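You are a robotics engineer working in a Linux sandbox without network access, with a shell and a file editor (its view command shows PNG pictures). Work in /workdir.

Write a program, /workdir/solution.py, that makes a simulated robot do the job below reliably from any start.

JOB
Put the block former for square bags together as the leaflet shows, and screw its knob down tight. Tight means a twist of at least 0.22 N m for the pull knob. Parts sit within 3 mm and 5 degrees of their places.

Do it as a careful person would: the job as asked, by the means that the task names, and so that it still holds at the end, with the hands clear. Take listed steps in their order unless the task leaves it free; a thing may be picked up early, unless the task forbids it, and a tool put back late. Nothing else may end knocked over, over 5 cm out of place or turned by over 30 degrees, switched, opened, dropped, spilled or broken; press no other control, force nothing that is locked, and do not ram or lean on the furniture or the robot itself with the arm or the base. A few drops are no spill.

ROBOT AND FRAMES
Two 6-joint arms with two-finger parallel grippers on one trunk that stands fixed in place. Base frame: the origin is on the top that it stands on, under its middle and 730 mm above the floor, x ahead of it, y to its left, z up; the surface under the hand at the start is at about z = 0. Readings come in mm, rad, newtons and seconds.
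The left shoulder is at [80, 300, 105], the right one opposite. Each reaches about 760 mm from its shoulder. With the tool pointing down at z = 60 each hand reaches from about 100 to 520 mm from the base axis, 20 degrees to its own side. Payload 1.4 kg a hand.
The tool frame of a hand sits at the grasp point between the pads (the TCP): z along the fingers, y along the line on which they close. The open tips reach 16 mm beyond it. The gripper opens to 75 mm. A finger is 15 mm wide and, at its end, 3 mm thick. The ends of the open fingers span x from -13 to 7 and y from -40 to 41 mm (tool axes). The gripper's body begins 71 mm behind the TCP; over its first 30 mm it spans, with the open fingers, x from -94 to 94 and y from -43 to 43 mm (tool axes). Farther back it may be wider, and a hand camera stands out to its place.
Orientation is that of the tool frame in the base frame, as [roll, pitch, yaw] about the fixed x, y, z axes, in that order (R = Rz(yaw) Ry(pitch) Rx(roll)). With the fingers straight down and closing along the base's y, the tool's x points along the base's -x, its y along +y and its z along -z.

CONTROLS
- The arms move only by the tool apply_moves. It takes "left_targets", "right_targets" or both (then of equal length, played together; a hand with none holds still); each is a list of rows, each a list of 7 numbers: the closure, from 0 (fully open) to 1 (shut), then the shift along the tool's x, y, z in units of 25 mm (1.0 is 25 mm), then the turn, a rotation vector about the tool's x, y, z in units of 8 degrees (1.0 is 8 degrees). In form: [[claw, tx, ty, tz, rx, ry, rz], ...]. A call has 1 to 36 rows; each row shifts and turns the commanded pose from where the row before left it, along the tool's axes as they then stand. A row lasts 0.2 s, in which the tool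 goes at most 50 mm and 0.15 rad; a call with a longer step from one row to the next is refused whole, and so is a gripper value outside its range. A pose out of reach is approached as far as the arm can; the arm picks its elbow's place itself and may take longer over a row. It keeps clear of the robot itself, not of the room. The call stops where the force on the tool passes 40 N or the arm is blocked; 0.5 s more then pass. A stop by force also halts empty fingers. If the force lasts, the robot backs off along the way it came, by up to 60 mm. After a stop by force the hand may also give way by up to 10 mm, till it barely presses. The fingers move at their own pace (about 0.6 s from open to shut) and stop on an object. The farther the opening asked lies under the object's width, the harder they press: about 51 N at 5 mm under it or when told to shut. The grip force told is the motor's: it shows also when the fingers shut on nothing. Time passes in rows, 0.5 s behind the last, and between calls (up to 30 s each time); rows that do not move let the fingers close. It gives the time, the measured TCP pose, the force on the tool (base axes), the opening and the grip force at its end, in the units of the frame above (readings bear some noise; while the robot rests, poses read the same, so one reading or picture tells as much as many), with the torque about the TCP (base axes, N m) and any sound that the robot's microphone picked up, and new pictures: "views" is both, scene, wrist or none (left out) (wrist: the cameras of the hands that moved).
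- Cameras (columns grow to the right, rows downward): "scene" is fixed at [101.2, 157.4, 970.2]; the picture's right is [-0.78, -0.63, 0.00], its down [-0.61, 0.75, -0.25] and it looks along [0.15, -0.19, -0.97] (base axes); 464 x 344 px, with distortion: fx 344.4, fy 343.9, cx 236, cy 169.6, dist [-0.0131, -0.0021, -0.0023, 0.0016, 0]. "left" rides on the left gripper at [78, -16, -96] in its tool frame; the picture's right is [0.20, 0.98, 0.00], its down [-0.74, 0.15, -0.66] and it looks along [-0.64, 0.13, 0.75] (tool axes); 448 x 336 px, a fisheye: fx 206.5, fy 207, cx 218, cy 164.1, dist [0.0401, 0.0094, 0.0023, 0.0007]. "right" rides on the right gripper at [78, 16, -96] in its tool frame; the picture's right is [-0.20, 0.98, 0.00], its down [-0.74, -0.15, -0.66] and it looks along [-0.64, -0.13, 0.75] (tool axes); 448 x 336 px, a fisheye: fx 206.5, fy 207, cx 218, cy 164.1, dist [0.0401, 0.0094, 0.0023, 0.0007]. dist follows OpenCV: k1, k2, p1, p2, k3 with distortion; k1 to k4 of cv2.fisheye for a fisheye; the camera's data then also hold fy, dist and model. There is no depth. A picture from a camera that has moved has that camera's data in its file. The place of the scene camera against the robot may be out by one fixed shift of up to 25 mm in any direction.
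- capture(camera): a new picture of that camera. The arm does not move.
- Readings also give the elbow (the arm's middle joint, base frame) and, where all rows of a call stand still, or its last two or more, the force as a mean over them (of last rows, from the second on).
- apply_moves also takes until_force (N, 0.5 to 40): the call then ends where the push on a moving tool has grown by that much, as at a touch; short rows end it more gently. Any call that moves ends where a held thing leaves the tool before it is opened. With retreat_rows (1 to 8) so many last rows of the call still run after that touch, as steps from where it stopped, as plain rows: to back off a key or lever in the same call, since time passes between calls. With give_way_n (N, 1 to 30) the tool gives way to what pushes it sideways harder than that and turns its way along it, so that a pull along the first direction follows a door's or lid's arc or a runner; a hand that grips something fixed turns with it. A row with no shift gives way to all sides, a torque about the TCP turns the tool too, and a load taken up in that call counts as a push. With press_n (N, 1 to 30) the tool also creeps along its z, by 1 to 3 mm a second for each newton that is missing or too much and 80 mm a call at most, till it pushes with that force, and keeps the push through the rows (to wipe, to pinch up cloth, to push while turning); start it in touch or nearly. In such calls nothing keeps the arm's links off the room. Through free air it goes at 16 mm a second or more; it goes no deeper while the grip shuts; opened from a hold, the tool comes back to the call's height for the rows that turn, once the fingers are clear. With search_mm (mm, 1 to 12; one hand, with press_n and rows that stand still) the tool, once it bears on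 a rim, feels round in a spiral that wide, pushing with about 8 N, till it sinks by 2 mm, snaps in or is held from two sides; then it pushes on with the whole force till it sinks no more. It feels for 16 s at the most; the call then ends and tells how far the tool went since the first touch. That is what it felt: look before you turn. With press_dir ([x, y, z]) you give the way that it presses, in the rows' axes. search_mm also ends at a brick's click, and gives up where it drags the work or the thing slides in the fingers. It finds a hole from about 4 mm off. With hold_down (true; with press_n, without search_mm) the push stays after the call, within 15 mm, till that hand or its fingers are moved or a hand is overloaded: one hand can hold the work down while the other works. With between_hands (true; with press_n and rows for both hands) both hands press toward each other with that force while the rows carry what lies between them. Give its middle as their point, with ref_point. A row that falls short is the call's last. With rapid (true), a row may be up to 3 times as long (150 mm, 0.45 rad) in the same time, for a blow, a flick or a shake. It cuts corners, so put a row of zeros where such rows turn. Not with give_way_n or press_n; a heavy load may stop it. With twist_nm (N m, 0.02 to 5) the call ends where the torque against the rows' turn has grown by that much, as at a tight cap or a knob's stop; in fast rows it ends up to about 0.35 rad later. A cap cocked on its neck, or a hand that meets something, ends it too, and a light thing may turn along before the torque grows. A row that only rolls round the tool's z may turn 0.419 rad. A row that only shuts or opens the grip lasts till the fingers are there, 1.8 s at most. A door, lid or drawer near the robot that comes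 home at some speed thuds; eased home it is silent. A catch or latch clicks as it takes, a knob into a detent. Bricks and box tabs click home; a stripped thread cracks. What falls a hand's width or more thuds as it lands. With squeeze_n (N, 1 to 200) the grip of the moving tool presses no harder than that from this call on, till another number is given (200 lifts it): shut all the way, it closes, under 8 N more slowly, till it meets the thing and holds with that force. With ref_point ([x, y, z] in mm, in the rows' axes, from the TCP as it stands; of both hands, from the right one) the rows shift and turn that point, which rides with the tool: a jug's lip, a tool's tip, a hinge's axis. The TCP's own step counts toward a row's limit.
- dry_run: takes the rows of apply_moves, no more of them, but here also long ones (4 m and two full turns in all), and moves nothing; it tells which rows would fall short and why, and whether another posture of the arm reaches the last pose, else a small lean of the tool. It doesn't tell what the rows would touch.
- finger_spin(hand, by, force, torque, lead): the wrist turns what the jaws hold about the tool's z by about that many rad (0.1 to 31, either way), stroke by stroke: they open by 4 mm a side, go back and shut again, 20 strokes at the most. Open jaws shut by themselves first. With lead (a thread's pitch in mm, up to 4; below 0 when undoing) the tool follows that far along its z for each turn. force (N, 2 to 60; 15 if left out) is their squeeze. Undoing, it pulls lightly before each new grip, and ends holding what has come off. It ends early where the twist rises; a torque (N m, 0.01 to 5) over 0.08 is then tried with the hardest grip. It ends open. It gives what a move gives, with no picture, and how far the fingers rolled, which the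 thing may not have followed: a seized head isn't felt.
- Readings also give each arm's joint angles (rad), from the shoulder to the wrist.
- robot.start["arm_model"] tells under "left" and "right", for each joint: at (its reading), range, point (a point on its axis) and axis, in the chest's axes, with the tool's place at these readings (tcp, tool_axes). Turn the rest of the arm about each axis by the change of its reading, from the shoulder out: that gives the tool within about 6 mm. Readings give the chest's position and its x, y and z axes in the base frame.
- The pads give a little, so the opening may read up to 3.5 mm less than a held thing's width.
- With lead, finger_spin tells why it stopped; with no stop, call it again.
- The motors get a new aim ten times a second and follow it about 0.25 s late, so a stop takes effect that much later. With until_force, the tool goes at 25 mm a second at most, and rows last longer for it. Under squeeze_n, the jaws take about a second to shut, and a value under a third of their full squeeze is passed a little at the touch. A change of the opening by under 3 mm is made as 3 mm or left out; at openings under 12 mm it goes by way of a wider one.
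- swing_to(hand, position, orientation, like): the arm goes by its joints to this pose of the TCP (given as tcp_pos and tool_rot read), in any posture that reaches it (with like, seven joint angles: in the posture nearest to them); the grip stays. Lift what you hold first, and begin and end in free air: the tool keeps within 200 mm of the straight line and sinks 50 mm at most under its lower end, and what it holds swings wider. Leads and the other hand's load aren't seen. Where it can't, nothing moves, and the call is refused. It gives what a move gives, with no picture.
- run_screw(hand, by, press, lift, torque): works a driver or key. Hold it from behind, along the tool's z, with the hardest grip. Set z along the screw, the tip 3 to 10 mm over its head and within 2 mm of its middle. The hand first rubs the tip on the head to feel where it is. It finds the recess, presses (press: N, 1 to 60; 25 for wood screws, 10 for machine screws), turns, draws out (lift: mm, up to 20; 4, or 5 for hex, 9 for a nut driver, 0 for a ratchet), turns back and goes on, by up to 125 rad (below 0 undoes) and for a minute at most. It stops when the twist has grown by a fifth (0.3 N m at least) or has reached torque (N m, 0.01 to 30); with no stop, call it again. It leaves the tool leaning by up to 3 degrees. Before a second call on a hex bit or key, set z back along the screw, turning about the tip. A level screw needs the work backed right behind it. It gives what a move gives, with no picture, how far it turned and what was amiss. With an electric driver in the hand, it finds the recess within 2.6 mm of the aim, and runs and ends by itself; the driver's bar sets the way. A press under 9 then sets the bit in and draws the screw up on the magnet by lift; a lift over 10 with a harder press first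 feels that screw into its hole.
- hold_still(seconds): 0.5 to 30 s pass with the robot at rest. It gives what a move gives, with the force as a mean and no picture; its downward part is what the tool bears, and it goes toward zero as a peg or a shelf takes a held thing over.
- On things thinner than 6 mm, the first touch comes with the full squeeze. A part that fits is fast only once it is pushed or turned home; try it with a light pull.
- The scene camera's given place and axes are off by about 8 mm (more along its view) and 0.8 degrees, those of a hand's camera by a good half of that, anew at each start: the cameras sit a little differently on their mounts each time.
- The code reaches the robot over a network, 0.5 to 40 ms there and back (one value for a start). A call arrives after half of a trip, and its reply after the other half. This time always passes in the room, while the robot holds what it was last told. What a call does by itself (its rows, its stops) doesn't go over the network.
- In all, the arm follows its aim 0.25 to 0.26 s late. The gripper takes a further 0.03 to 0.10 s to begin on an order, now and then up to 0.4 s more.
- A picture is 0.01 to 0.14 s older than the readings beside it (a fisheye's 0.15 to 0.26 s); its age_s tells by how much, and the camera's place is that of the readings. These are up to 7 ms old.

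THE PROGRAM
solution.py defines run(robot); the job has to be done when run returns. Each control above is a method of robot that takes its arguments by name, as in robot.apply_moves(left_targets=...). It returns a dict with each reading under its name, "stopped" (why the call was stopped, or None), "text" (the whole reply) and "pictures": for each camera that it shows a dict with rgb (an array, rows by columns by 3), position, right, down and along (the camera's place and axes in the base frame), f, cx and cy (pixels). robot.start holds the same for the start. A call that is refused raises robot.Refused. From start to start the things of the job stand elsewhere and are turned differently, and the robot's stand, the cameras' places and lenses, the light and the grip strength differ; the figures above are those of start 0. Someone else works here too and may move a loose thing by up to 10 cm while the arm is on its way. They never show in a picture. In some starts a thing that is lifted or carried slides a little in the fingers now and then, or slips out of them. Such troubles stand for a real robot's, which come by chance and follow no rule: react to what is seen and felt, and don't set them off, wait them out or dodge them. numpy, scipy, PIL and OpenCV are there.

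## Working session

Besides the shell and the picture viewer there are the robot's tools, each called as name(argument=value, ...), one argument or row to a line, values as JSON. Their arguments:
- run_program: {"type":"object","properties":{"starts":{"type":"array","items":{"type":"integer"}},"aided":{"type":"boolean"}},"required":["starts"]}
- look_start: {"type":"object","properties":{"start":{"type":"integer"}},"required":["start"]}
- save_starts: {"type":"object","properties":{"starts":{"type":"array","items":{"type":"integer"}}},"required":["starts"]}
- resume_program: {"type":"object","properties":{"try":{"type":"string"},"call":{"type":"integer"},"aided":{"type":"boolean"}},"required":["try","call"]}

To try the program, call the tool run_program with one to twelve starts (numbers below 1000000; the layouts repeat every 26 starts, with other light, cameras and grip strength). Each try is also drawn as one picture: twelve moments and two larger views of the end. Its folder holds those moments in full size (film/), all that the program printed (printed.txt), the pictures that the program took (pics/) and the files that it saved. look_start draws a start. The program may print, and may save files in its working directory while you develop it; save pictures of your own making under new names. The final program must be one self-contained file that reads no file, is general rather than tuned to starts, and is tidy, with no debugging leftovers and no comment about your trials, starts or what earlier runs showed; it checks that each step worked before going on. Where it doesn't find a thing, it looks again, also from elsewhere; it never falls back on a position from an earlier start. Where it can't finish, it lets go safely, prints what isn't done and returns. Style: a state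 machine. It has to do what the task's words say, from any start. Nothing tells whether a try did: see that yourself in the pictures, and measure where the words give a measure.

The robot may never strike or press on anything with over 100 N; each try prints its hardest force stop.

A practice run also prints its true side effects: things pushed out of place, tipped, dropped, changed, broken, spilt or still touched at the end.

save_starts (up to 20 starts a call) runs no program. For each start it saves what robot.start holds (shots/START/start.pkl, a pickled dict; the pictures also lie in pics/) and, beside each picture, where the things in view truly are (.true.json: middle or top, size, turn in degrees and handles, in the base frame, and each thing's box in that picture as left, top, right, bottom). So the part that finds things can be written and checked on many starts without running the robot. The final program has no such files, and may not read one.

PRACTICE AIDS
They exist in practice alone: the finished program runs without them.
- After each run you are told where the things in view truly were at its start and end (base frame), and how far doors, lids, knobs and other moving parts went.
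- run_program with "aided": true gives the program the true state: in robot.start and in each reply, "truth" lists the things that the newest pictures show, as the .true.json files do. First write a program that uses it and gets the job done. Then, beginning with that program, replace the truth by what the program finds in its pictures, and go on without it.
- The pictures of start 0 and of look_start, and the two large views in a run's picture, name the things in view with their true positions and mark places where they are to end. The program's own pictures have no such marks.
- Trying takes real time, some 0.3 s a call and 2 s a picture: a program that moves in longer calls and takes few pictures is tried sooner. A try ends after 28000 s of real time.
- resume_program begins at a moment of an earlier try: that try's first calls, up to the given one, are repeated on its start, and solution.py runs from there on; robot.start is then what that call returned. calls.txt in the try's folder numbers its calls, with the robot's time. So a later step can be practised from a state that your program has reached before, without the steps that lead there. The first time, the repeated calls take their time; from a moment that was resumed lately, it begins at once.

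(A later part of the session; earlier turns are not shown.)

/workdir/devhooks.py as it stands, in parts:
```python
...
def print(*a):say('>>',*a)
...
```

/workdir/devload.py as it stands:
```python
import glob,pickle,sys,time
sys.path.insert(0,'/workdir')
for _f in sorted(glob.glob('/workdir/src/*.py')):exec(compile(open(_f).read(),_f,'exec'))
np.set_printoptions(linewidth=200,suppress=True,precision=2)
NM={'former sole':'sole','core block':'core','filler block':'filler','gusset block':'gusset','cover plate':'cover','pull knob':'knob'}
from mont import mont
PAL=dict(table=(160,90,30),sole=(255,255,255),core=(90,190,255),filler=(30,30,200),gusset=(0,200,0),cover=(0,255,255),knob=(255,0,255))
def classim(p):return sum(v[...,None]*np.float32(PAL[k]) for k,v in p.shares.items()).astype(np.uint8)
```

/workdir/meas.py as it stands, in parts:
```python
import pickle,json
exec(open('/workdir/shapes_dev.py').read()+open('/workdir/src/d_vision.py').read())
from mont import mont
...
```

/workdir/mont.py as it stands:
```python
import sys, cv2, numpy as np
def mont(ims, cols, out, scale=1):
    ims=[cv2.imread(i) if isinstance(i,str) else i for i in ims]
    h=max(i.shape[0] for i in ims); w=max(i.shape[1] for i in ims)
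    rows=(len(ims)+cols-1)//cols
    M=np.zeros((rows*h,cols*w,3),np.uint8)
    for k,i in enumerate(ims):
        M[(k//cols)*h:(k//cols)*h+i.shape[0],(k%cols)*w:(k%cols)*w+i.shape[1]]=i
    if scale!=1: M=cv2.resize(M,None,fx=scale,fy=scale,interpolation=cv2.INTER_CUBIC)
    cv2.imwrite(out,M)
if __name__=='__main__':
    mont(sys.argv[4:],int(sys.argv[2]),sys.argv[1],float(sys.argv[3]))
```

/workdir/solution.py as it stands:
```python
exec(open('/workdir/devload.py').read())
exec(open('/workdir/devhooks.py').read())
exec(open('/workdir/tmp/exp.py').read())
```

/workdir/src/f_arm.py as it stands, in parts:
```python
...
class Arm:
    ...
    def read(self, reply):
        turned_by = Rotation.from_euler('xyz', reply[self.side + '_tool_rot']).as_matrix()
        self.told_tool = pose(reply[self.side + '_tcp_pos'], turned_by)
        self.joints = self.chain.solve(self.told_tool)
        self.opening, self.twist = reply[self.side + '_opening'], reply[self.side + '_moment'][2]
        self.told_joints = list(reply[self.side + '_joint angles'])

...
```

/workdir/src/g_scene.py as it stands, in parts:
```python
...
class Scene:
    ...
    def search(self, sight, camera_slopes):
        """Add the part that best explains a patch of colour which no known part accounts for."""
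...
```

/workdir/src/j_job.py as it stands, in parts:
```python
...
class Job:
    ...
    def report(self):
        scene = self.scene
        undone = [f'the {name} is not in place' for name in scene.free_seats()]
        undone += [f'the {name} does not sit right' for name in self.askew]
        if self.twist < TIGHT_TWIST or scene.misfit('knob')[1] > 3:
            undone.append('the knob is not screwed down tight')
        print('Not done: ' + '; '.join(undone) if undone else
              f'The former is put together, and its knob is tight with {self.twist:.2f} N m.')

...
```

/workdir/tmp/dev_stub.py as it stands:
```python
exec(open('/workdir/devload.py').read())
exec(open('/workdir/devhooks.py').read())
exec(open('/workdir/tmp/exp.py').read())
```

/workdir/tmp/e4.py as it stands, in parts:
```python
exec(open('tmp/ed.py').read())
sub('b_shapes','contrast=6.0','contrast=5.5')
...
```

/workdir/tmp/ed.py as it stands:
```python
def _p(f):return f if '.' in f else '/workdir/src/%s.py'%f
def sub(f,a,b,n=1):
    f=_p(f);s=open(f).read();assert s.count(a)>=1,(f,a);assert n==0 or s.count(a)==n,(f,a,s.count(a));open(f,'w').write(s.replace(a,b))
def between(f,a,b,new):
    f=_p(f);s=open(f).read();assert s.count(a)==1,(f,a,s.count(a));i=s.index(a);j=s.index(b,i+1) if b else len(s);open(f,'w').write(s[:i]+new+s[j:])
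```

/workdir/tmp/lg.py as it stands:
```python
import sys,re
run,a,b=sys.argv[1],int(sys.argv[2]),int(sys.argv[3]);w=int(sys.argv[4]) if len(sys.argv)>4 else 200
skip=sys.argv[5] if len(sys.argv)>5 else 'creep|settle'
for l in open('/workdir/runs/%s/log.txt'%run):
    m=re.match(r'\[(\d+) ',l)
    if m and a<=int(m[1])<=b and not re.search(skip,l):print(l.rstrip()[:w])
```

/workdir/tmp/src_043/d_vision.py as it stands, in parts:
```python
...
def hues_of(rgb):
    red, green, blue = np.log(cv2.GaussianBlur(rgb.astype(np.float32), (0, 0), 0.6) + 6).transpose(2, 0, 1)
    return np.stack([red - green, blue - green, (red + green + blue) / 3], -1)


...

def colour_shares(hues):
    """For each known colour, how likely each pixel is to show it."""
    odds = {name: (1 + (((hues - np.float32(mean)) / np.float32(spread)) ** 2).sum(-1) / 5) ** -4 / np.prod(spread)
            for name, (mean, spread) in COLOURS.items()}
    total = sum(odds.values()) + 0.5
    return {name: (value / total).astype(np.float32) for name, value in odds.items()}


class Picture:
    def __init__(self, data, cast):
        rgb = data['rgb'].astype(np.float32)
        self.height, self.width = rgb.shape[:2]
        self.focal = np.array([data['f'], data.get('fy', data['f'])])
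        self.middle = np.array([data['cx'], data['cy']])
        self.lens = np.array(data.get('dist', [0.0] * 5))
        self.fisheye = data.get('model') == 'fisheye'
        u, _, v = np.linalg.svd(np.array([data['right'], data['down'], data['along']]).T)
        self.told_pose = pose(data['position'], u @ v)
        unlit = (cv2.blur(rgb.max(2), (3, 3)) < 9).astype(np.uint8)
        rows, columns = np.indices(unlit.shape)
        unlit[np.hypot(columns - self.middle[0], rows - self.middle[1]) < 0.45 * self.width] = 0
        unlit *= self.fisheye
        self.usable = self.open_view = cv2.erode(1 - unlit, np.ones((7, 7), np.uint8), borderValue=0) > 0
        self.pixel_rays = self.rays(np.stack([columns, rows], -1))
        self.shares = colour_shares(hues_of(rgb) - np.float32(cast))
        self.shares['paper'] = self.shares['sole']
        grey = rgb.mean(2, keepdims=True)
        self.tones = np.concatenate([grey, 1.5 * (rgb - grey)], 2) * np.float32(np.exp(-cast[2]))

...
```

```bash
cd /workdir && python3 tmp/sm.py 046 | sed 's/The former is put together, and its knob is tight with/OK/' ; python3 tmp/build.py && cp solution.py tmp/solution_v2.py && cp tmp/dev_stub.py solution.py; cp -r src tmp/src_046; cat tmp/build.py
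```

```text
== 046_start150 39:lSOL 63:rCOR 108:rFIL 157:lFIL miss 217:lGUS 258:lGUS 303:rCOV 341:lKNO T 
   486 OK 0.48 N m. (real 1216 s cpu 79, 13 strokes)
== 046_start151 39:lFIL~ 63:lSOL 87:lCOR 130:rFIL miss 185:lFIL miss 257:rGUS miss miss 343:lGUS 397:lCOV 432:rKNO T 
   575 OK 0.46 N m. (real 1356 s cpu 92, 13 strokes)
== 046_start152 39:rSOL 63:lCOR 109:rFIL miss 169:lFIL 212:rGUS 256:rGUS~ 280:lGUS 330:rCOV 369:rKNO T 
   551 OK 0.46 N m. (real 1290 s cpu 84, 17 strokes)
== 046_start153 39:rSOL 63:lCOR 115:lFIL 178:lFIL 222:rGUS 273:lGUS 328:rCOV 367:rKNO T 
   520 OK 0.43 N m. (real 1275 s cpu 79, 13 strokes)
== 046_start154 39:lSOL 63:rCOR 114:rFIL 158:lFIL~ 183:rFIL 225:rGUS 272:lGUS 324:rCOV 367:rKNO 
   398 start_thread: a pose is out of reach for the right arm reach_knob T 
   538 OK 0.44 N m. (real 1260 s cpu 72, 14 strokes)
== 046_start155 29:lCOV~ SLIP 50:lCOV~ 74:lSOL 98:rCOR~ 123:lCOR 168:lFIL miss 232:lFIL 283:rGUS~ 308:lGUS 349:rGUS~ 374:lGUS 431:lCOV 465:lKNO T 
   613 OK 0.50 N m. (real 1357 s cpu 128, 13 strokes)
== 046_start156 37:lSOL 61:rCOR 110:lFIL 152:lFIL miss miss 231:lGUS miss 298:rGUS miss 370:rCOV 405:lKNO 
   424 bring: the former is not seen where it should be put_away 436:rKNO T 
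   619 OK 0.43 N m. (real 1454 s cpu 112, 17 strokes)
== 046_start157 seek 56:lSOL 81:lCOR 127:lFIL 167:rFIL 216:rGUS 256:lGUS 303:lCOV~ 306:lCOV~ 330:rCOV 367:lKNO T 
   518 OK 0.48 N m. (real 1319 s cpu 131, 14 strokes)
== 046_start158 39:lSOL 63:lCOR 109:lFIL 157:lFIL 203:rGUS miss miss miss miss 311:lGUS 360:rCOV 400:lKNO T 
   559 OK 0.45 N m. (real 1312 s cpu 85, 13 strokes)
== 046_start159 39:lSOL 63:lCOR 108:lFIL 151:rFIL 204:rGUS 257:rGUS~ 281:lGUS 340:rCOV 382:lKNO T 
   534 OK 0.45 N m. (real 1264 s cpu 86, 13 strokes)
== 046_start160 39:lKNO~ 63:rSOL 88:rCOR~ 112:lCOR 156:rFIL 201:rFIL 247:rGUS 293:lGUS 345:rCOV 384:rKNO T 
   558 OK 0.51 N m. (real 1306 s cpu 86, 15 strokes)
== 046_start161 37:lGUS~ 62:lSOL 86:lCOR 138:lFIL 183:lFIL 229:rGUS 280:rGUS 334:lCOV 383:lKNO T 
   535 OK 0.49 N m. (real 1246 s cpu 82, 14 strokes)
2558 lines, longest 131
import glob
HEAD = '''"""Puts the block former for square bags together and screws its pull knob down tight.

The hand cameras find the parts by colour and fix their poses by fitting their edges. One Kalman
filter holds these poses together with the arms' own errors. A state machine (class Job) then fits
the parts in the leaflet's order: sole, core, fillers, gussets, cover and knob.
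"""
'''
text = HEAD + '\n\n\n'.join(open(f).read().strip('\n') for f in sorted(glob.glob('/workdir/src/*.py'))) + '\n'
open('/workdir/solution.py', 'w').write(text)
compile(text, 'solution.py', 'exec')
print(len(text.split('\n')), 'lines, longest', max(map(len, text.split('\n'))))
```

```bash
cd /workdir && python3 tmp/lg.py 046_start158 215 311 900 'STATE|settle' | sed -E 's/(look [0-9]+ [lr] [a-z]+\*[^,]*),.* est/\1 est/' | cut -c1-210 | head -60
```

```text
[217 t362]   creep True 2 -0.2,-0.4,-0.7 -0,-0.4,-1
[218 t362] look 47 r gus* s0.77 c0.95 u0, fil= s0.85 c0.79 u0, cor= s0.90 c0.82 u0, sol= s0.66 c-0.05 u0, fil= s0.83 c0.58 u0
[220 t368] look 48 r gus* s0.73 c0.96 u0 est [ 22.1 -58.3 129.6] yaw 0.8 | true [ 20.  -58.  127.9] yaw 0 tilt 0
[222 t371] look 49 r gus* s0.72 c0.96 u0 est [ 21.4 -59.7 109.6] yaw 0.2 | true [ 18.7 -58.5 107.9] yaw 0 tilt 1
[224 t374]   creep True 2 0.7,0.4,1.1 -0.1,-0.7,0.2
[225 t375]   creep True 1 1.5,0.1,-5.4
[231 t386] look 50 r gus* s0.69 c0.96 u0 est [ 22.4  -0.5 105.2] yaw 0.2 | true [ 21.    0.2 103. ] yaw -1 tilt 1
[233 t390]   creep False 4 -0.1,0.5,3.7 0.5,0.1,8.7
[233 t390]   inserted gusset left 102.0 misses 0
[234 t391]   creep True 1 0.2,0.3,0.4
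[236 t394] look 51 r gus* s0.73 c0.96 u0 est [ 21.4 -61.  131.2] yaw -0.3 | true [ 20.4 -60.1 129.9] yaw 0 tilt 0
[238 t397] look 52 r gus* s0.71 c0.96 u0 est [ 20.9 -61.8 113.8] yaw 0.5 | true [ 18.8 -61.6 112. ] yaw 0 tilt 1
[240 t400]   creep True 2 0.3,-0.1,-0.1 1.1,0.3,-1.4
[241 t401]   creep True 1 -0.4,-0.7,0.3
[243 t404] look 53 r gus* s0.72 c0.96 u0 est [ 22.5   0.3 103.5] yaw 0.2 | true [ 20.9   0.2 101. ] yaw 0 tilt 0
[244 t405]   creep False 4 0.8,0.9,4.1
[244 t405]   inserted gusset left 102.4 misses 1
[245 t406]   creep True 1 -1,-0.7,1.8
[247 t409] look 54 r gus* s0.73 c0.96 u0 est [ 22.9 -60.6 132.6] yaw 0.1 | true [ 20.4 -60.1 130.9] yaw 0 tilt 0
[249 t412] look 55 r gus* s0.74 c0.96 u0 est [ 21.6 -60.2 112.7] yaw -0.1 | true [ 19.4 -59.7 111. ] yaw 0 tilt 0
[251 t415]   creep True 2 0.4,0.6,0.4 -1.6,-0.6,0.3
[252 t416]   creep True 1 0.7,0.4,-0.4
[257 t425] look 56 r gus* s0.69 c0.96 u0 est [ 22.1   1.2 105.2] yaw 0.4 | true [ 21.2   1.3 103. ] yaw 0 tilt 1
[262 t435] look 57 r gus* s0.70 c0.96 u0 est [ 22.4   1.1 104.4] yaw 0.2 | true [ 21.2   1.3 102. ] yaw -1 tilt 0
[264 t438]   creep False 4 0.1,0.6,3.7 0,0.6,8.7
[264 t438]   inserted gusset left 102.1 misses 2
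[265 t439]   creep True 1 -0.2,-0.2,-1.3
[267 t443] look 58 r gus* s0.73 c0.96 u0 est [ 21.4 -60.2 130.1] yaw -0.4 | true [ 19.3 -59.6 129. ] yaw -1 tilt 0
[269 t445] look 59 r gus* s0.71 c0.96 u0 est [ 20.7 -61.8 114.3] yaw -0.1 | true [ 19.  -60.6 112. ] yaw 0 tilt 1
[271 t448]   creep True 2 0.7,1.3,0.7 -0.1,-0.6,-2
[272 t449]   creep True 1 -0.2,-0.2,0.3
[274 t452] look 60 r gus* s0.71 c0.96 u0 est [ 22.4  -0.6 104.4] yaw 0.0 | true [ 20.6  -0.7 102. ] yaw 0 tilt 0
[276 t455]   creep False 4 0.5,0.5,3.9 0.2,0.5,8.8
[276 t455]   inserted gusset left 102.2 misses 3
[277 t457]   creep True 1 -0.8,-0.7,0.5
[279 t460] look 61 r gus* s0.72 c0.96 u0 est [ 22.3 -58.8 131.3] yaw 0.0 | true [ 20.9 -58.  130. ] yaw 0 tilt 1
[281 t462] look 62 r gus* s0.71 c0.96 u0 est [ 21.  -60.3 114.3] yaw -0.1 | true [ 19.4 -59.6 112. ] yaw 0 tilt 0
[283 t465]   creep True 2 0.1,0.8,0.9 0.7,0.2,1.2
[284 t466]   creep True 1 -0.4,-0.5,0.2
[291 t479] look 63 r gus* s0.69 c0.96 u0 est [ 24.3   0.6 105.1] yaw 0.2 | true [ 23.1   0.7 103. ] yaw 0 tilt 0
[294 t485] look 64 r gus* s0.70 c0.96 u0 est [ 24.   -0.2 104.6] yaw 0.4 | true [ 21.9   0.1 102. ] yaw 0 tilt 0
[298 t491]   creep True 4 0.4,-0.4,1.4 -0.2,0.2,1.3 0.3,-0.8,0.7 -0.3,-0,1.8
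[306 t501]   creep False 8 -0.2,-1.1,0.5 -0.6,-2,0.2 -1,-2.8,0.5 -1,-3.6,-0.2 -0.5,-5,-0.5 -1.3,-5.1,1.4 -1.6,-4.7,2.8 -1.3,-4.7,7.5
[307 t502] look 65 r gus* s0.66 c0.97 u0 est [24.3 -2.4  0.3] yaw -2.8 | true [21.8 -0.  -0. ] yaw 0 tilt 1
[307 t502]   inserted gusset left 0.8 misses 4
[311 t507] look 66 r gus= s0.77 c0.98 u2, fil= s0.76 c0.59 u1, cor= s0.91 c0.89 u1, sol= FAIL s0.55 c-0.25 u1, fil= s0.88 c0.47 u0
[311 t507]   MISFIT ccor[0.2, 0.6, 0.8] sfil[0.7, 0.3, 0.9] ffil[0.6, 0.4, 1.0] fgus[1.4, 0.8, 0.2] | TRUE fil(-35,-0,56|0) cor(-1,0,56|0) fil(34,1,56|0) gus(55,-0,56|0)
[311 t507] >> the left hand takes the gusset to its seat
```

```bash
cd /workdir && python3 tmp/lg.py 046_start156 418 426 400 'STATE|settle|creep' ; python3 tmp/lg.py 046_start154 388 404 200 'settle'
```

```text
[420 t709] look 90 l kno* s0.58 c0.82 u1
[422 t716]   FIND_FORMER False [0. 0. 0. 0. 0. 0.]
[422 t716] look 91 l kno* s0.75 c0.62 u0, cov= FAIL s0.74 c-0.17 u11 est [-2.5 59.9 64.1] yaw 29.1 | true [-1.2 61.2 62.8] yaw -73 tilt 3
[424 t718]   FIND_FORMER False [0. 0. 0. 0. 0. 0.]
[424 t718] look 92 l kno* s0.76 c0.60 u0, cov= FAIL s0.70 c-0.15 u23 est [-2.  61.  41.1] yaw 29.5 | true [-1.2 62.1 40.8] yaw -72 tilt 2
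[424 t718] >> bring: the former is not seen where it should be
[388 t643]   creep True 1 1.4,-0.2,-1.7
[391 t648] look 82 r kno* s0.75 c0.68 u4, cov= s0.90 c0.98 u1, fil= s0.95 c0.88 u1, cor= s0.90 c0.89 u1, gus= s0.84 c0.97 u0, sol= s0.96 c-1.47 u1, fil= s0.87 c0.84 u0, gus= s0.94 c0.94 u0 est [-0.2 -
[393 t651] look 83 r kno* s0.73 c0.72 u0, cov= s0.90 c0.98 u1, fil= s0.86 c0.83 u0, cor= s0.89 c0.89 u0, gus= s0.84 c0.96 u0, sol= s0.93 c-2.53 u0, fil= s0.89 c0.84 u0, gus= s0.94 c0.93 u0 est [ 0.5  
[395 t655] look 84 r kno* s0.75 c0.74 u0, cov= s0.89 c0.98 u1, fil= s0.85 c0.84 u0, cor= s0.90 c0.89 u0, gus= s0.83 c0.97 u0, sol= s0.92 c-2.14 u0, fil= s0.87 c0.85 u0, gus= s0.94 c0.94 u0 est [-0.   
[395 t655] STATE start_thread
[398 t659]   creep True 3 1.2,-0.6,2.1 1,0,2 1.3,0.6,2.5
[398 t659] >> start_thread: a pose is out of reach for the right arm
[398 t659] STATE recover
[399 t660] STATE release
[403 t665] look 85 r kno= s0.82 c0.72 u2, cov= s0.92 c0.98 u4, fil= s0.89 c0.81 u0, cor= s0.86 c0.88 u0, gus= s0.82 c0.96 u0, fil= s0.95 c0.80 u0, sol= s0.83 c-3.19 u0, gus= s0.94 c0.93 u0
[403 t665]   MISFIT ccor[0.1, 0.4, 0.2] ffil[0.2, 0.3, 0.1] sfil[0.2, 0.4, 0.1] sgus[0.4, 0.1, 0.2] fgus[0.6, -0.1, 0.1] ccov[0.7, -0.4, 0.3] kkno[0.6, 4.8, 0.4] | TRUE gus(-56,2,56|0) fil(-35,1,56|0)
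[403 t665] STATE plan
[403 t665] STATE reach_knob
```

```bash
cd /workdir && cat > tmp/miss.py <<'EOF'
import glob,re,sys,numpy as np
rows={}
for f in sorted(glob.glob('/workdir/runs/0[3-9][0-9]_*/log.txt')):
    if int(f.split('/')[3][:3])<int(sys.argv[1]):continue
    last=None;pend=None
    for l in open(f):
        m=re.search(r'look \d+ (\w) (\w+)\*.* est \[(.*?)\] yaw (\S+) \| true \[(.*?)\] yaw (\S+) tilt (\S+)',l)
        if m and pend is None:last=(m[1],m[2],np.array(m[3].split(),float),np.array(m[5].split(),float),float(m[4]),float(m[6]),float(m[7]))
        if 'STATE insert' in l or 'STATE start_thread' in l:pend=last
        elif 'STATE' in l and pend is not None:
            ok='try_again' not in l and 'recover' not in l
            if abs(pend[2][1])<5 and pend[2][2]>15:rows.setdefault(pend[1],[]).append((ok,pend[0]=='l',*pend[2],*pend[3],*pend[4:]))
            pend=last=None
for k,v in rows.items():
    v=np.array(v,float);s=np.sign(v[:,2]) if k in('fil','gus') else 1
    for c in(2,3,5,6):v[:,c]*=s
    ok=v[:,0]>0
    print(k,len(v),'ok %.2f'%ok.mean(),'bias',(v[:,2:5]-v[:,5:8]).mean(0).round(2),'sd',(v[:,2:5]-v[:,5:8]).std(0).round(2))
    for name,x,edges in(('true along',v[:,5],np.arange(-3,3.1,.5)+{'fil':36,'gus':22.5}.get(k,0)),('est along',v[:,2],np.arange(-3,3.1,.5)+{'fil':36,'gus':22.5}.get(k,0)),('true |aside|',abs(v[:,6]),np.arange(0,3.1,.5)),('|yaw|',abs(v[:,9]),np.arange(-.5,4)),('tilt',v[:,10],np.arange(-.5,4))):
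        print('  ',name,' '.join('%g:%d/%d'%(a,ok[(x>=a)&(x<b)].sum(),((x>=a)&(x<b)).sum()) for a,b in zip(edges,edges[1:]) if ((x>=a)&(x<b)).any()))
EOF
python3 tmp/miss.py 31
```

```text
cor 104 ok 0.88 bias [-0.41 -0.1   3.02] sd [1.34 0.54 0.69]
   true along -3:2/2 -2:3/6 -1.5:3/4 -1:17/19 -0.5:18/18 0:19/19 0.5:12/15 1:9/12 1.5:1/1 2:6/7
   est along -2:7/7 -1.5:17/17 -1:25/25 -0.5:14/20 0:10/13 0.5:8/10 1:8/10 1.5:1/1 2:1/1
   true |aside| 0:37/41 0.5:32/36 1:20/24 1.5:1/1 2:1/1 2.5:0/1
   |yaw| -0.5:63/72 0.5:27/31 1.5:1/1
   tilt -0.5:81/93 0.5:5/6
fil 236 ok 0.76 bias [0.37 0.04 0.94] sd [0.52 0.55 0.46]
   true along 34.5:7/9 35:11/14 35.5:36/49 36:57/72 36.5:40/49 37:26/35 37.5:1/6 38:1/1 38.5:0/1
   est along 35:1/1 35.5:5/6 36:46/64 36.5:84/107 37:41/55 37.5:2/3
   true |aside| 0:95/115 0.5:53/72 1:24/37 1.5:4/6 2:3/4 2.5:0/2
   |yaw| -0.5:134/173 0.5:44/61 1.5:1/2
   tilt -0.5:152/203 0.5:14/19
gus 219 ok 0.81 bias [0.31 0.08 1.16] sd [0.62 0.59 1.88]
   true along 19.5:0/1 20.5:1/3 21:16/22 21.5:27/35 22:44/50 22.5:41/48 23:43/48 23.5:5/9 24:1/2 24.5:0/1
   est along 21:1/1 21.5:4/4 22:37/51 22.5:82/101 23:50/57 23.5:3/3 24:1/2
   true |aside| 0:91/102 0.5:59/72 1:19/28 1.5:8/15 2:1/2
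   |yaw| -0.5:124/150 0.5:52/66 1.5:2/3
   tilt -0.5:143/177 0.5:29/35
cov 86 ok 0.99 bias [ 0.11 -0.33 -0.08] sd [0.59 0.5  0.39]
   true along -1.5:5/5 -1:18/18 -0.5:20/21 0:27/27 0.5:4/4 1:11/11
   est along -1:2/2 -0.5:31/31 0:45/46 0.5:7/7
   true |aside| 0:37/37 0.5:25/25 1:20/21 1.5:3/3
   |yaw| -0.5:67/68 0.5:18/18
   tilt -0.5:74/75 0.5:11/11
kno 89 ok 0.92 bias [0.2  0.25 0.28] sd [0.59 0.56 0.49]
   true along -2.5:1/2 -2:2/2 -1.5:5/5 -1:14/15 -0.5:16/19 0:30/31 0.5:9/10 1:5/5
   est along -1:4/5 -0.5:32/34 0:33/36 0.5:13/14
   true |aside| 0:37/41 0.5:27/28 1:16/17 1.5:2/2 2:0/1
   |yaw| 
   tilt 1.5:38/40 2.5:39/44
```

```bash
cd /workdir/runs/046_start156 && python3 ../../mont.py /workdir/tmp/m.jpg 3 0.5 dbg_090.jpg dbg_091.jpg dbg_092.jpg
```

```text
(no output)
```

View /workdir/tmp/m.jpg

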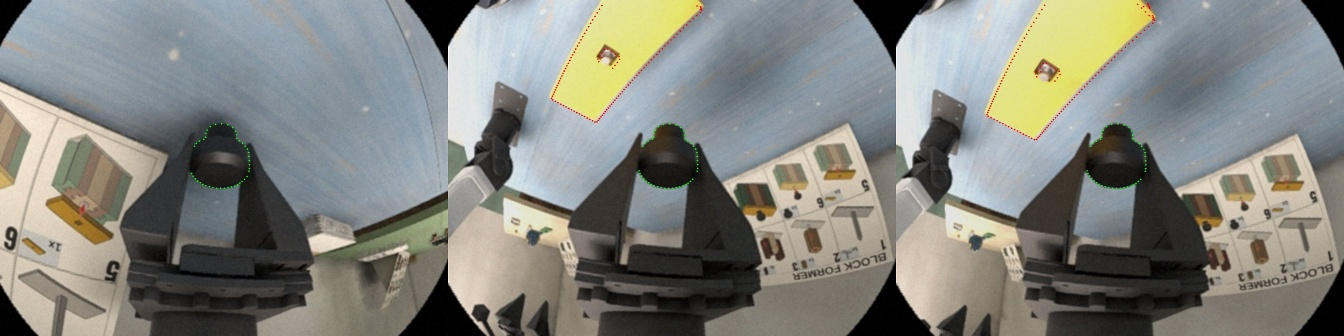

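```bash
cd /workdir && cat > tmp/t.py <<'EOF'
exec(open('/workdir/devload.py').read())
import re
L=pickle.load(open('runs/046_start156/look_091.pkl','rb'));rgb=L['pic']['rgb'];p=Picture(L['pic'],L['cast'])
print(L['cast'])
for r,c in((20,190),(70,130),(100,140),(20,220)):print(rgb[r,c],(hues_of(rgb)-L['cast'])[r,c],{k:round(float(v[r,c]),2) for k,v in p.shares.items() if v[r,c]>.02})
bad={}
for f in sorted(glob.glob('/workdir/runs/0[3-9][0-9]_*/log.txt')):
    for l in open(f):
        m=re.search(r'look (\d+) (\w) (.*)',l)
        if m:
            for k,s,c in re.findall(r'(cov|cor|fil|gus|kno)[*=]? (?:FAIL )?s([\d.]+) c(-?[\d.]+)',m[3].split(', ')[0]+', '+(re.findall(r'cov= .*?u\d+',m[3]) or [''])[0]):
                if float(s)>.68 and float(c)<.35:bad.setdefault((k,f.split('/')[3],m[2]),[]).append(int(m[1]))
for k,v in sorted(bad.items()):
    if len(v)>1 or k[0]=='cov':print(k,v[:8])
EOF
python3 tmp/t.py | cut -c1-150 | head -70
```

```text
[ 0.05 -0.04  0.45]
[254 253 148] [-0.05 -0.47  4.94] {'core': 0.09, 'filler': 0.04, 'gusset': 0.27, 'cover': 0.05}
[251 249 146] [-0.05 -0.48  4.93] {'core': 0.1, 'filler': 0.04, 'gusset': 0.26, 'cover': 0.05}
[255 255 137] [-0.05 -0.56  4.91] {'core': 0.05, 'filler': 0.02, 'gusset': 0.19, 'cover': 0.07}
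[255 255 131] [-0.05 -0.62  4.89] {'core': 0.04, 'gusset': 0.13, 'cover': 0.09}
('cov', '033_start101', 'r') [74, 75, 77]
('cov', '045_start142', 'r') [102, 102]
('cov', '045_start148', 'r') [103, 103, 104]
('cov', '046_start156', 'l') [91, 92]
('cov', '046_start156', 'r') [95, 95, 96, 96, 98, 99]
('fil', '041_start133', 'r') [59, 60]
('kno', '033_start102', 'r') [18, 19]
```

```bash
cd /workdir && python3 - <<'EOF'
exec(open('tmp/ed.py').read())
sub('d_vision',"""def colour_shares(hues):
    \"\"\"For each known colour, how likely each pixel is to show it.\"\"\"
""","""def colour_shares(rgb, cast):
    \"\"\"For each known colour, how likely each pixel is to show it; glare cuts off the red and green of warm colours.\"\"\"
    hues, glaring = hues_of(rgb) - np.float32(cast), (rgb[..., 0] > 243) & (rgb[..., 2] < 185)
    hues[glaring, 0] = np.maximum(hues[glaring, 0], COLOURS['core'][0][0])
    hues[glaring & (rgb[..., 1] > 240), 1] -= 0.4
""")
sub('d_vision',"colour_shares(hues_of(rgb) - np.float32(cast))","colour_shares(rgb, cast)")
EOF
cat > tmp/t.py <<'EOF'
exec(open('/workdir/devload.py').read())
ims=[[],[]]
for run,n in(('046_start156',91),('046_start156',96),('033_start101',75),('045_start148',103)):
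    L=pickle.load(open('runs/%s/look_%03d.pkl'%(run,n),'rb'));p=Picture(L['pic'],L['cast'])
    ims[0].append(L['pic']['rgb'][...,::-1]);ims[1].append(classim(p))
cv2.imwrite('tmp/m.jpg',cv2.resize(np.vstack([np.hstack(i) for i in ims]),None,fx=.7,fy=.7))
EOF
python3 tmp/t.py
```

```text
Traceback (most recent call last):
  File "/workdir/tmp/t.py", line 5, in <module>
    ims[0].append(L['pic']['rgb'][...,::-1]);ims[1].append(classim(p))
                                                           ~~~~~~~^^^
  File "<string>", line 8, in classim
  File "<string>", line 8, in <genexpr>
KeyError: 'paper'
```

View /workdir/tmp/m.jpg

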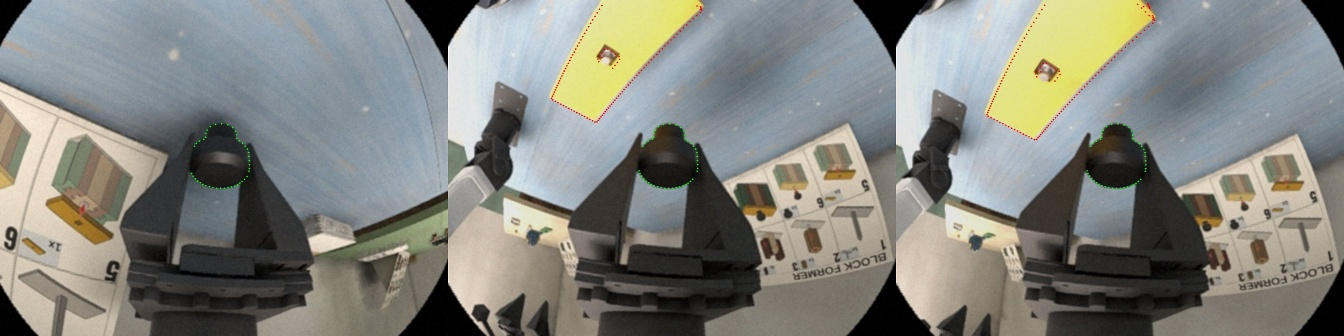

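```bash
cd /workdir && sed -i "s/for k,v in p.shares.items())/for k,v in p.shares.items() if k in PAL)/" devload.py && python3 tmp/t.py
```

```text
(no output)
```

View /workdir/tmp/m.jpg

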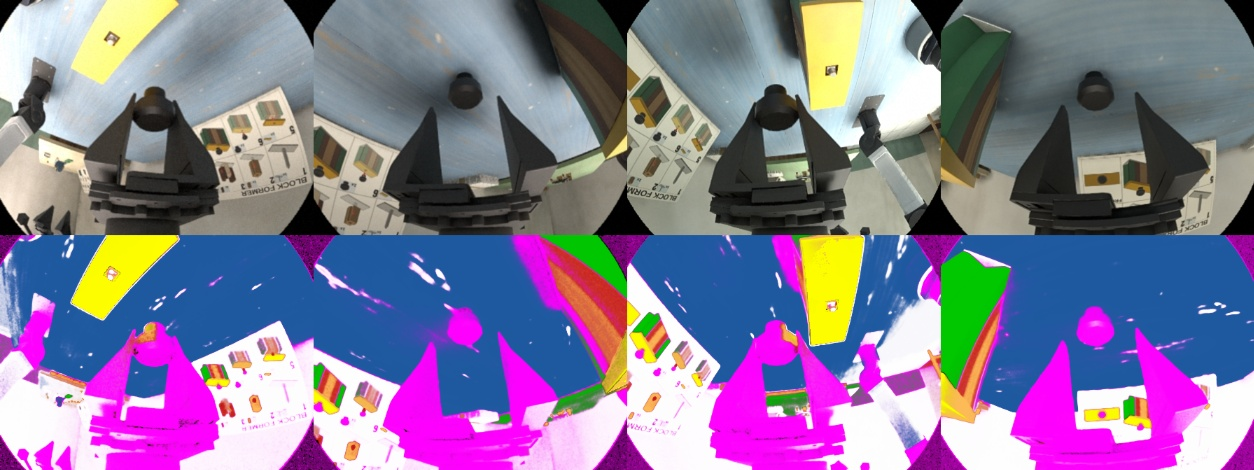

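```bash
cd /workdir && cat tmp/exp_drop.py && cp tmp/exp_drop.py tmp/exp.py
```

```text
_rng=np.random.default_rng(int(time.time()*1000)%100000+os.getpid())
_grasp=Job.grasp
def grasp(self):
    r=_grasp(self)
    DEV['drop']=DEV.get('drops',0)<4 and _rng.random()<0.4
    return r
Job.grasp=grasp
_send2=Arm.send
def send(self,rows,**k):
    if DEV.get('drop') and self.load is not None and len(rows)>6:
        DEV['drop']=False;DEV['drops']=DEV.get('drops',0)+1
        n=int(_rng.integers(3,min(len(rows)-2,13)));c=max(0,1-(JOB.move.grasp.width+9)/FULL_OPENING)
        rows=rows[:n]+[[c]+r[1:] for r in rows[n:n+3]]
        _send2(self,rows);say('>> INJECTED drop of',self.load.kind,'at',self.load.middle().round())
        self.command,self.in_step=self.told_tool,False
        raise Stopped('dropped')
    return _send2(self,rows,**k)
Arm.send=send
_step2=Job.step
def step(self,state):
    def wrapped():
        try:return state()
        except (ValueError,LookupError,cv2.error):
            import traceback;say('CRASH caught',traceback.format_exc().replace('\n',' | ')[-290:]);raise
    wrapped.__name__=state.__name__
    return _step2(self,state if state==self.abandon else wrapped)
Job.step=step
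```

run_program(
  starts=[162,163,164,165,167,168,169,170,171,172,173,174],
  aided=true,
)

```text
start 162: the program ran to its end; ended at 1295 s after 702 calls; force stops 0; side effects: none; picture: runs/047_start162/film.png
truly, at the start (base frame, mm): former sole middle [276.0, 100.0, 63.0], turned -83.0 degrees; core block middle [219.0, 271.0, 50.0], turned 22.0 degrees; filler block middle [478.0, 319.0, 50.0], turned -157.0 degrees; gusset block middle [380.0, 10.0, 50.0], turned 9.0 degrees; filler block middle [291.0, -207.0, 50.0], turned -86.0 degrees; gusset block middle [361.0, -324.0, 50.0], turned -7.0 degrees; cover plate middle [180.0, -85.0, 6.0], turned -131.0 degrees; pull knob middle [204.0, 92.0, 18.0], turned -8.0 degrees; banded white bag stack middle [660.0, 510.0, 19.0], turned 2.0 degrees; leaflet middle [653.0, -20.0, 133.0], turned -89.0 degrees
truly, at the end (base frame, mm): former sole middle [227.0, -51.0, 63.0], turned -76.0 degrees; core block middle [227.0, -52.0, 56.0], turned -76.0 degrees; filler block middle [219.0, -18.0, 56.0], turned 104.0 degrees; gusset block middle [240.0, -106.0, 56.0], turned -76.0 degrees; filler block middle [235.0, -86.0, 56.0], turned -76.0 degrees; gusset block middle [215.0, 3.0, 56.0], turned 104.0 degrees; cover plate middle [227.0, -51.0, 112.0], turned 104.0 degrees; pull knob middle [227.0, -51.0, 135.0], turned 25.0 degrees

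start 163: the program ran to its end; ended at 1491 s after 755 calls; force stops 0; side effects: bf core was dropped, not set down; picture: runs/047_start163/film.png
truly, at the start (base frame, mm): former sole middle [468.0, -24.0, 63.0], turned -80.0 degrees; core block middle [208.0, 310.0, 50.0], turned 36.0 degrees; filler block middle [278.0, 200.0, 50.0], turned -82.0 degrees; gusset block middle [331.0, -170.0, 50.0], turned 162.0 degrees; filler block middle [297.0, -75.0, 50.0], turned 6.0 degrees; gusset block middle [167.0, -16.0, 50.0], turned 28.0 degrees; cover plate middle [236.0, -224.0, 6.0], turned 64.0 degrees; pull knob middle [350.0, 60.0, 18.0], turned 111.0 degrees; banded white bag stack middle [660.0, 510.0, 19.0], turned 2.0 degrees; leaflet middle [636.0, -9.0, 133.0], turned -88.0 degrees
truly, at the end (base frame, mm): former sole middle [231.0, 73.0, 63.0], turned -63.0 degrees; core block middle [231.0, 73.0, 56.0], turned -63.0 degrees; filler block middle [214.0, 104.0, 56.0], turned 117.0 degrees; gusset block middle [255.0, 22.0, 56.0], turned -63.0 degrees; filler block middle [246.0, 41.0, 56.0], turned -63.0 degrees; gusset block middle [204.0, 123.0, 56.0], turned 117.0 degrees; cover plate middle [231.0, 73.0, 112.0], turned 117.0 degrees; pull knob middle [231.0, 73.0, 135.0], turned -54.0 degrees

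start 164: the program ran to its end; ended at 1317 s after 703 calls; force stops 0; side effects: none; picture: runs/047_start164/film.png
truly, at the start (base frame, mm): former sole middle [311.0, 169.0, 63.0], turned 148.0 degrees; core block middle [74.0, 123.0, 50.0], turned -160.0 degrees; filler block middle [405.0, -31.0, 50.0], turned -62.0 degrees; gusset block middle [414.0, 219.0, 50.0], turned -179.0 degrees; filler block middle [266.0, -17.0, 50.0], turned -141.0 degrees; gusset block middle [224.0, -322.0, 50.0], turned 55.0 degrees; cover plate middle [228.0, -205.0, 6.0], turned 19.0 degrees; pull knob middle [478.0, 91.0, 18.0], turned 22.0 degrees; banded white bag stack middle [660.0, 510.0, 19.0], turned 2.0 degrees; leaflet middle [646.0, -29.0, 133.0], turned -91.0 degrees
truly, at the end (base frame, mm): former sole middle [176.0, -23.0, 63.0], turned 81.0 degrees; core block middle [175.0, -24.0, 56.0], turned -99.0 degrees; filler block middle [169.0, -59.0, 56.0], turned -99.0 degrees; gusset block middle [183.0, 32.0, 56.0], turned 81.0 degrees; filler block middle [180.0, 11.0, 56.0], turned 81.0 degrees; gusset block middle [166.0, -81.0, 56.0], turned -99.0 degrees; cover plate middle [176.0, -23.0, 112.0], turned 81.0 degrees; pull knob middle [176.0, -23.0, 135.0], turned -173.0 degrees

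start 165: the program ran to its end; ended at 1445 s after 777 calls; force stops 0; side effects: none; picture: runs/047_start165/film.png
truly, at the start (base frame, mm): former sole middle [225.0, -62.0, 63.0], turned -135.0 degrees; core block middle [484.0, -51.0, 50.0], turned 151.0 degrees; filler block middle [467.0, 209.0, 50.0], turned 36.0 degrees; gusset block middle [170.0, -210.0, 50.0], turned 179.0 degrees; filler block middle [276.0, -182.0, 50.0], turned -83.0 degrees; gusset block middle [321.0, -369.0, 50.0], turned 93.0 degrees; cover plate middle [391.0, -184.0, 6.0], turned -55.0 degrees; pull knob middle [381.0, 38.0, 18.0], turned 141.0 degrees; leaflet middle [652.0, -202.0, 133.0], turned -95.0 degrees; banded white bag stack middle [660.0, 410.0, 19.0], turned 2.0 degrees
truly, at the end (base frame, mm): former sole middle [206.0, 10.0, 63.0], turned -118.0 degrees; core block middle [206.0, 9.0, 56.0], turned -119.0 degrees; filler block middle [189.0, -22.0, 56.0], turned -118.0 degrees; gusset block middle [232.0, 59.0, 56.0], turned 61.0 degrees; filler block middle [222.0, 40.0, 56.0], turned 61.0 degrees; gusset block middle [179.0, -40.0, 56.0], turned -119.0 degrees; cover plate middle [207.0, 10.0, 112.0], turned -118.0 degrees; pull knob middle [206.0, 10.0, 135.0], turned 40.0 degrees

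start 167: the program ran to its end; ended at 1350 s after 755 calls; force stops 0; side effects: none; picture: runs/047_start167/film.png
truly, at the start (base frame, mm): former sole middle [309.0, 120.0, 63.0], turned 24.0 degrees; core block middle [259.0, 245.0, 50.0], turned -177.0 degrees; filler block middle [350.0, 259.0, 50.0], turned -50.0 degrees; gusset block middle [430.0, 12.0, 50.0], turned -45.0 degrees; filler block middle [523.0, -271.0, 50.0], turned -45.0 degrees; gusset block middle [336.0, 19.0, 50.0], turned 10.0 degrees; cover plate middle [146.0, -135.0, 6.0], turned 164.0 degrees; pull knob middle [160.0, 315.0, 18.0], turned 104.0 degrees; leaflet middle [625.0, 25.0, 133.0], turned -88.0 degrees; banded white bag stack middle [660.0, 610.0, 19.0], turned 2.0 degrees
truly, at the end (base frame, mm): former sole middle [220.0, 14.0, 63.0], turned -100.0 degrees; core block middle [219.0, 15.0, 56.0], turned -100.0 degrees; filler block middle [214.0, -20.0, 56.0], turned -100.0 degrees; gusset block middle [210.0, -41.0, 56.0], turned -100.0 degrees; filler block middle [226.0, 50.0, 56.0], turned 80.0 degrees; gusset block middle [230.0, 70.0, 56.0], turned 81.0 degrees; cover plate middle [220.0, 14.0, 112.0], turned 80.0 degrees; pull knob middle [220.0, 14.0, 135.0], turned -74.0 degrees

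start 168: the program ran to its end; ended at 1335 s after 715 calls; force stops 0; side effects: none; picture: runs/047_start168/film.png
truly, at the start (base frame, mm): former sole middle [332.0, 498.0, 63.0], turned 119.0 degrees; core block middle [338.0, 153.0, 50.0], turned 17.0 degrees; filler block middle [538.0, 319.0, 50.0], turned 16.0 degrees; gusset block middle [373.0, 239.0, 50.0], turned -52.0 degrees; filler block middle [254.0, 48.0, 50.0], turned -129.0 degrees; gusset block middle [428.0, 116.0, 50.0], turned -172.0 degrees; cover plate middle [232.0, 304.0, 6.0], turned 110.0 degrees; pull knob middle [421.0, 307.0, 18.0], turned 83.0 degrees; leaflet middle [609.0, 39.0, 133.0], turned -131.0 degrees
truly, at the end (base frame, mm): former sole middle [157.0, -55.0, 63.0], turned -92.0 degrees; core block middle [157.0, -56.0, 56.0], turned -94.0 degrees; filler block middle [155.0, -91.0, 56.0], turned -94.0 degrees; gusset block middle [154.0, -112.0, 56.0], turned -94.0 degrees; filler block middle [160.0, -21.0, 56.0], turned 85.0 degrees; gusset block middle [162.0, 1.0, 56.0], turned 85.0 degrees; cover plate middle [157.0, -56.0, 112.0], turned 87.0 degrees; pull knob middle [157.0, -55.0, 135.0], turned -110.0 degrees

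start 169: the program ran to its end; ended at 1332 s after 712 calls; force stops 0; side effects: none; picture: runs/047_start169/film.png
truly, at the start (base frame, mm): former sole middle [224.0, 202.0, 63.0], turned -9.0 degrees; core block middle [229.0, 64.0, 50.0], turned 8.0 degrees; filler block middle [227.0, -70.0, 50.0], turned 60.0 degrees; gusset block middle [309.0, 352.0, 50.0], turned 0.0 degrees; filler block middle [324.0, 13.0, 50.0], turned -16.0 degrees; gusset block middle [207.0, -225.0, 50.0], turned 83.0 degrees; cover plate middle [396.0, -210.0, 6.0], turned -142.0 degrees; pull knob middle [454.0, 173.0, 18.0], turned 53.0 degrees; leaflet middle [653.0, -45.0, 133.0], turned -93.0 degrees; banded white bag stack middle [660.0, 510.0, 19.0], turned 2.0 degrees
truly, at the end (base frame, mm): former sole middle [161.0, 46.0, 63.0], turned 73.0 degrees; core block middle [161.0, 45.0, 56.0], turned -107.0 degrees; filler block middle [171.0, 79.0, 56.0], turned 73.0 degrees; gusset block middle [145.0, -8.0, 56.0], turned -107.0 degrees; filler block middle [151.0, 12.0, 56.0], turned -107.0 degrees; gusset block middle [178.0, 99.0, 56.0], turned 73.0 degrees; cover plate middle [160.0, 46.0, 112.0], turned -107.0 degrees; pull knob middle [161.0, 46.0, 135.0], turned 179.0 degrees

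start 170: the program ran to its end; ended at 1047 s after 527 calls; force stops 0; side effects: bf filler1 was dropped, not set down; bf filler0 was dropped, not set down; picture: runs/047_start170/film.png
truly, at the start (base frame, mm): former sole middle [461.0, 54.0, 63.0], turned 147.0 degrees; core block middle [180.0, 87.0, 50.0], turned -122.0 degrees; filler block middle [319.0, 144.0, 50.0], turned 142.0 degrees; gusset block middle [315.0, 341.0, 50.0], turned -117.0 degrees; filler block middle [201.0, -15.0, 50.0], turned 45.0 degrees; gusset block middle [198.0, -145.0, 50.0], turned 153.0 degrees; cover plate middle [319.0, -147.0, 6.0], turned 43.0 degrees; pull knob middle [531.0, 214.0, 18.0], turned 10.0 degrees; leaflet middle [482.0, -241.0, 133.0], turned -134.0 degrees
truly, at the end (base frame, mm): former sole middle [314.0, 49.0, 63.0], turned 105.0 degrees; core block middle [314.0, 49.0, 56.0], turned -74.0 degrees; filler block middle [324.0, 15.0, 56.0], turned -74.0 degrees; gusset block middle [315.0, 341.0, 50.0], turned -117.0 degrees; filler block middle [215.0, 171.0, 25.0], turned 59.0 degrees; gusset block middle [198.0, -145.0, 50.0], turned 153.0 degrees; cover plate middle [319.0, -147.0, 6.0], turned 43.0 degrees; pull knob middle [531.0, 214.0, 18.0], turned 10.0 degrees; leaflet middle [482.0, -241.0, 133.0], turned -134.0 degrees

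start 171: the program ran to its end; ended at 1539 s after 761 calls; force stops 0; side effects: none; picture: runs/047_start171/film.png
truly, at the start (base frame, mm): former sole middle [393.0, 11.0, 63.0], turned -53.0 degrees; core block middle [220.0, 221.0, 50.0], turned -160.0 degrees; filler block middle [362.0, 155.0, 50.0], turned 90.0 degrees; gusset block middle [283.0, 72.0, 50.0], turned 6.0 degrees; filler block middle [259.0, -192.0, 50.0], turned 166.0 degrees; gusset block middle [220.0, -56.0, 50.0], turned 16.0 degrees; cover plate middle [399.0, -174.0, 6.0], turned 81.0 degrees; pull knob middle [327.0, 227.0, 18.0], turned 77.0 degrees; leaflet middle [594.0, 53.0, 133.0], turned -87.0 degrees; banded white bag stack middle [610.0, 560.0, 19.0], turned 2.0 degrees
truly, at the end (base frame, mm): former sole middle [160.0, 75.0, 63.0], turned -111.0 degrees; core block middle [160.0, 76.0, 56.0], turned -111.0 degrees; filler block middle [173.0, 109.0, 56.0], turned 71.0 degrees; gusset block middle [180.0, 130.0, 56.0], turned 71.0 degrees; filler block middle [147.0, 43.0, 56.0], turned -111.0 degrees; gusset block middle [139.0, 23.0, 56.0], turned -111.0 degrees; cover plate middle [160.0, 76.0, 112.0], turned 69.0 degrees; pull knob middle [160.0, 75.0, 135.0], turned 159.0 degrees

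start 172: the program ran to its end; ended at 2903 s after 1557 calls; force stops 0; side effects: none; picture: runs/047_start172/film.png
truly, at the start (base frame, mm): former sole middle [545.0, 316.0, 63.0], turned 36.0 degrees; core block middle [485.0, 432.0, 50.0], turned 74.0 degrees; filler block middle [281.0, 232.0, 50.0], turned 32.0 degrees; gusset block middle [398.0, 287.0, 50.0], turned 102.0 degrees; filler block middle [364.0, -24.0, 50.0], turned 107.0 degrees; gusset block middle [275.0, 112.0, 50.0], turned 80.0 degrees; cover plate middle [111.0, -159.0, 6.0], turned -64.0 degrees; pull knob middle [470.0, -27.0, 18.0], turned -45.0 degrees; leaflet middle [597.0, -132.0, 133.0], turned -133.0 degrees
truly, at the end (base frame, mm): former sole middle [210.0, -4.0, 63.0], turned 119.0 degrees; core block middle [211.0, -5.0, 56.0], turned -61.0 degrees; filler block middle [228.0, -35.0, 56.0], turned -61.0 degrees; gusset block middle [238.0, -53.0, 56.0], turned -61.0 degrees; filler block middle [194.0, 26.0, 56.0], turned 119.0 degrees; gusset block middle [184.0, 44.0, 56.0], turned 119.0 degrees; cover plate middle [211.0, -5.0, 112.0], turned -61.0 degrees; pull knob middle [210.0, -4.0, 135.0], turned -110.0 degrees

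start 173: the program ran to its end; ended at 1245 s after 690 calls; force stops 0; side effects: bf sole was dropped, not set down; bf filler0 was dropped, not set down; picture: runs/047_start173/film.png
truly, at the start (base frame, mm): former sole middle [466.0, 254.0, 63.0], turned 25.0 degrees; core block middle [307.0, 192.0, 50.0], turned 180.0 degrees; filler block middle [581.0, 317.0, 50.0], turned 112.0 degrees; gusset block middle [485.0, 85.0, 50.0], turned 41.0 degrees; filler block middle [385.0, 122.0, 50.0], turned 135.0 degrees; gusset block middle [128.0, -38.0, 50.0], turned -108.0 degrees; cover plate middle [142.0, 56.0, 6.0], turned -46.0 degrees; pull knob middle [399.0, 356.0, 18.0], turned 113.0 degrees; leaflet middle [598.0, -34.0, 133.0], turned -139.0 degrees
truly, at the end (base frame, mm): former sole middle [279.0, 53.0, 63.0], turned -67.0 degrees; core block middle [280.0, 54.0, 56.0], turned 113.0 degrees; filler block middle [294.0, 21.0, 56.0], turned -67.0 degrees; gusset block middle [257.0, 105.0, 56.0], turned 113.0 degrees; filler block middle [266.0, 86.0, 56.0], turned 113.0 degrees; gusset block middle [302.0, 2.0, 56.0], turned -67.0 degrees; cover plate middle [280.0, 53.0, 112.0], turned -67.0 degrees; pull knob middle [279.0, 53.0, 135.0], turned -15.0 degrees

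start 174: the program ran to its end; ended at 1687 s after 919 calls; force stops 0; side effects: bf plate was dropped, not set down; picture: runs/047_start174/film.png
truly, at the start (base frame, mm): former sole middle [185.0, 40.0, 63.0], turned -103.0 degrees; core block middle [283.0, 173.0, 50.0], turned 82.0 degrees; filler block middle [436.0, 235.0, 50.0], turned -133.0 degrees; gusset block middle [299.0, 351.0, 50.0], turned 158.0 degrees; filler block middle [303.0, 82.0, 50.0], turned -48.0 degrees; gusset block middle [437.0, 89.0, 50.0], turned -19.0 degrees; cover plate middle [406.0, -38.0, 6.0], turned 102.0 degrees; pull knob middle [170.0, 268.0, 18.0], turned 98.0 degrees; leaflet middle [636.0, 202.0, 133.0], turned -97.0 degrees
truly, at the end (base frame, mm): former sole middle [274.0, -71.0, 63.0], turned -62.0 degrees; core block middle [275.0, -72.0, 56.0], turned 117.0 degrees; filler block middle [258.0, -41.0, 56.0], turned 117.0 degrees; gusset block middle [248.0, -22.0, 56.0], turned 117.0 degrees; filler block middle [291.0, -103.0, 56.0], turned -63.0 degrees; gusset block middle [300.0, -122.0, 56.0], turned -63.0 degrees; cover plate middle [274.0, -71.0, 112.0], turned 118.0 degrees; pull knob middle [274.0, -71.0, 135.0], turned 81.0 degrees
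```

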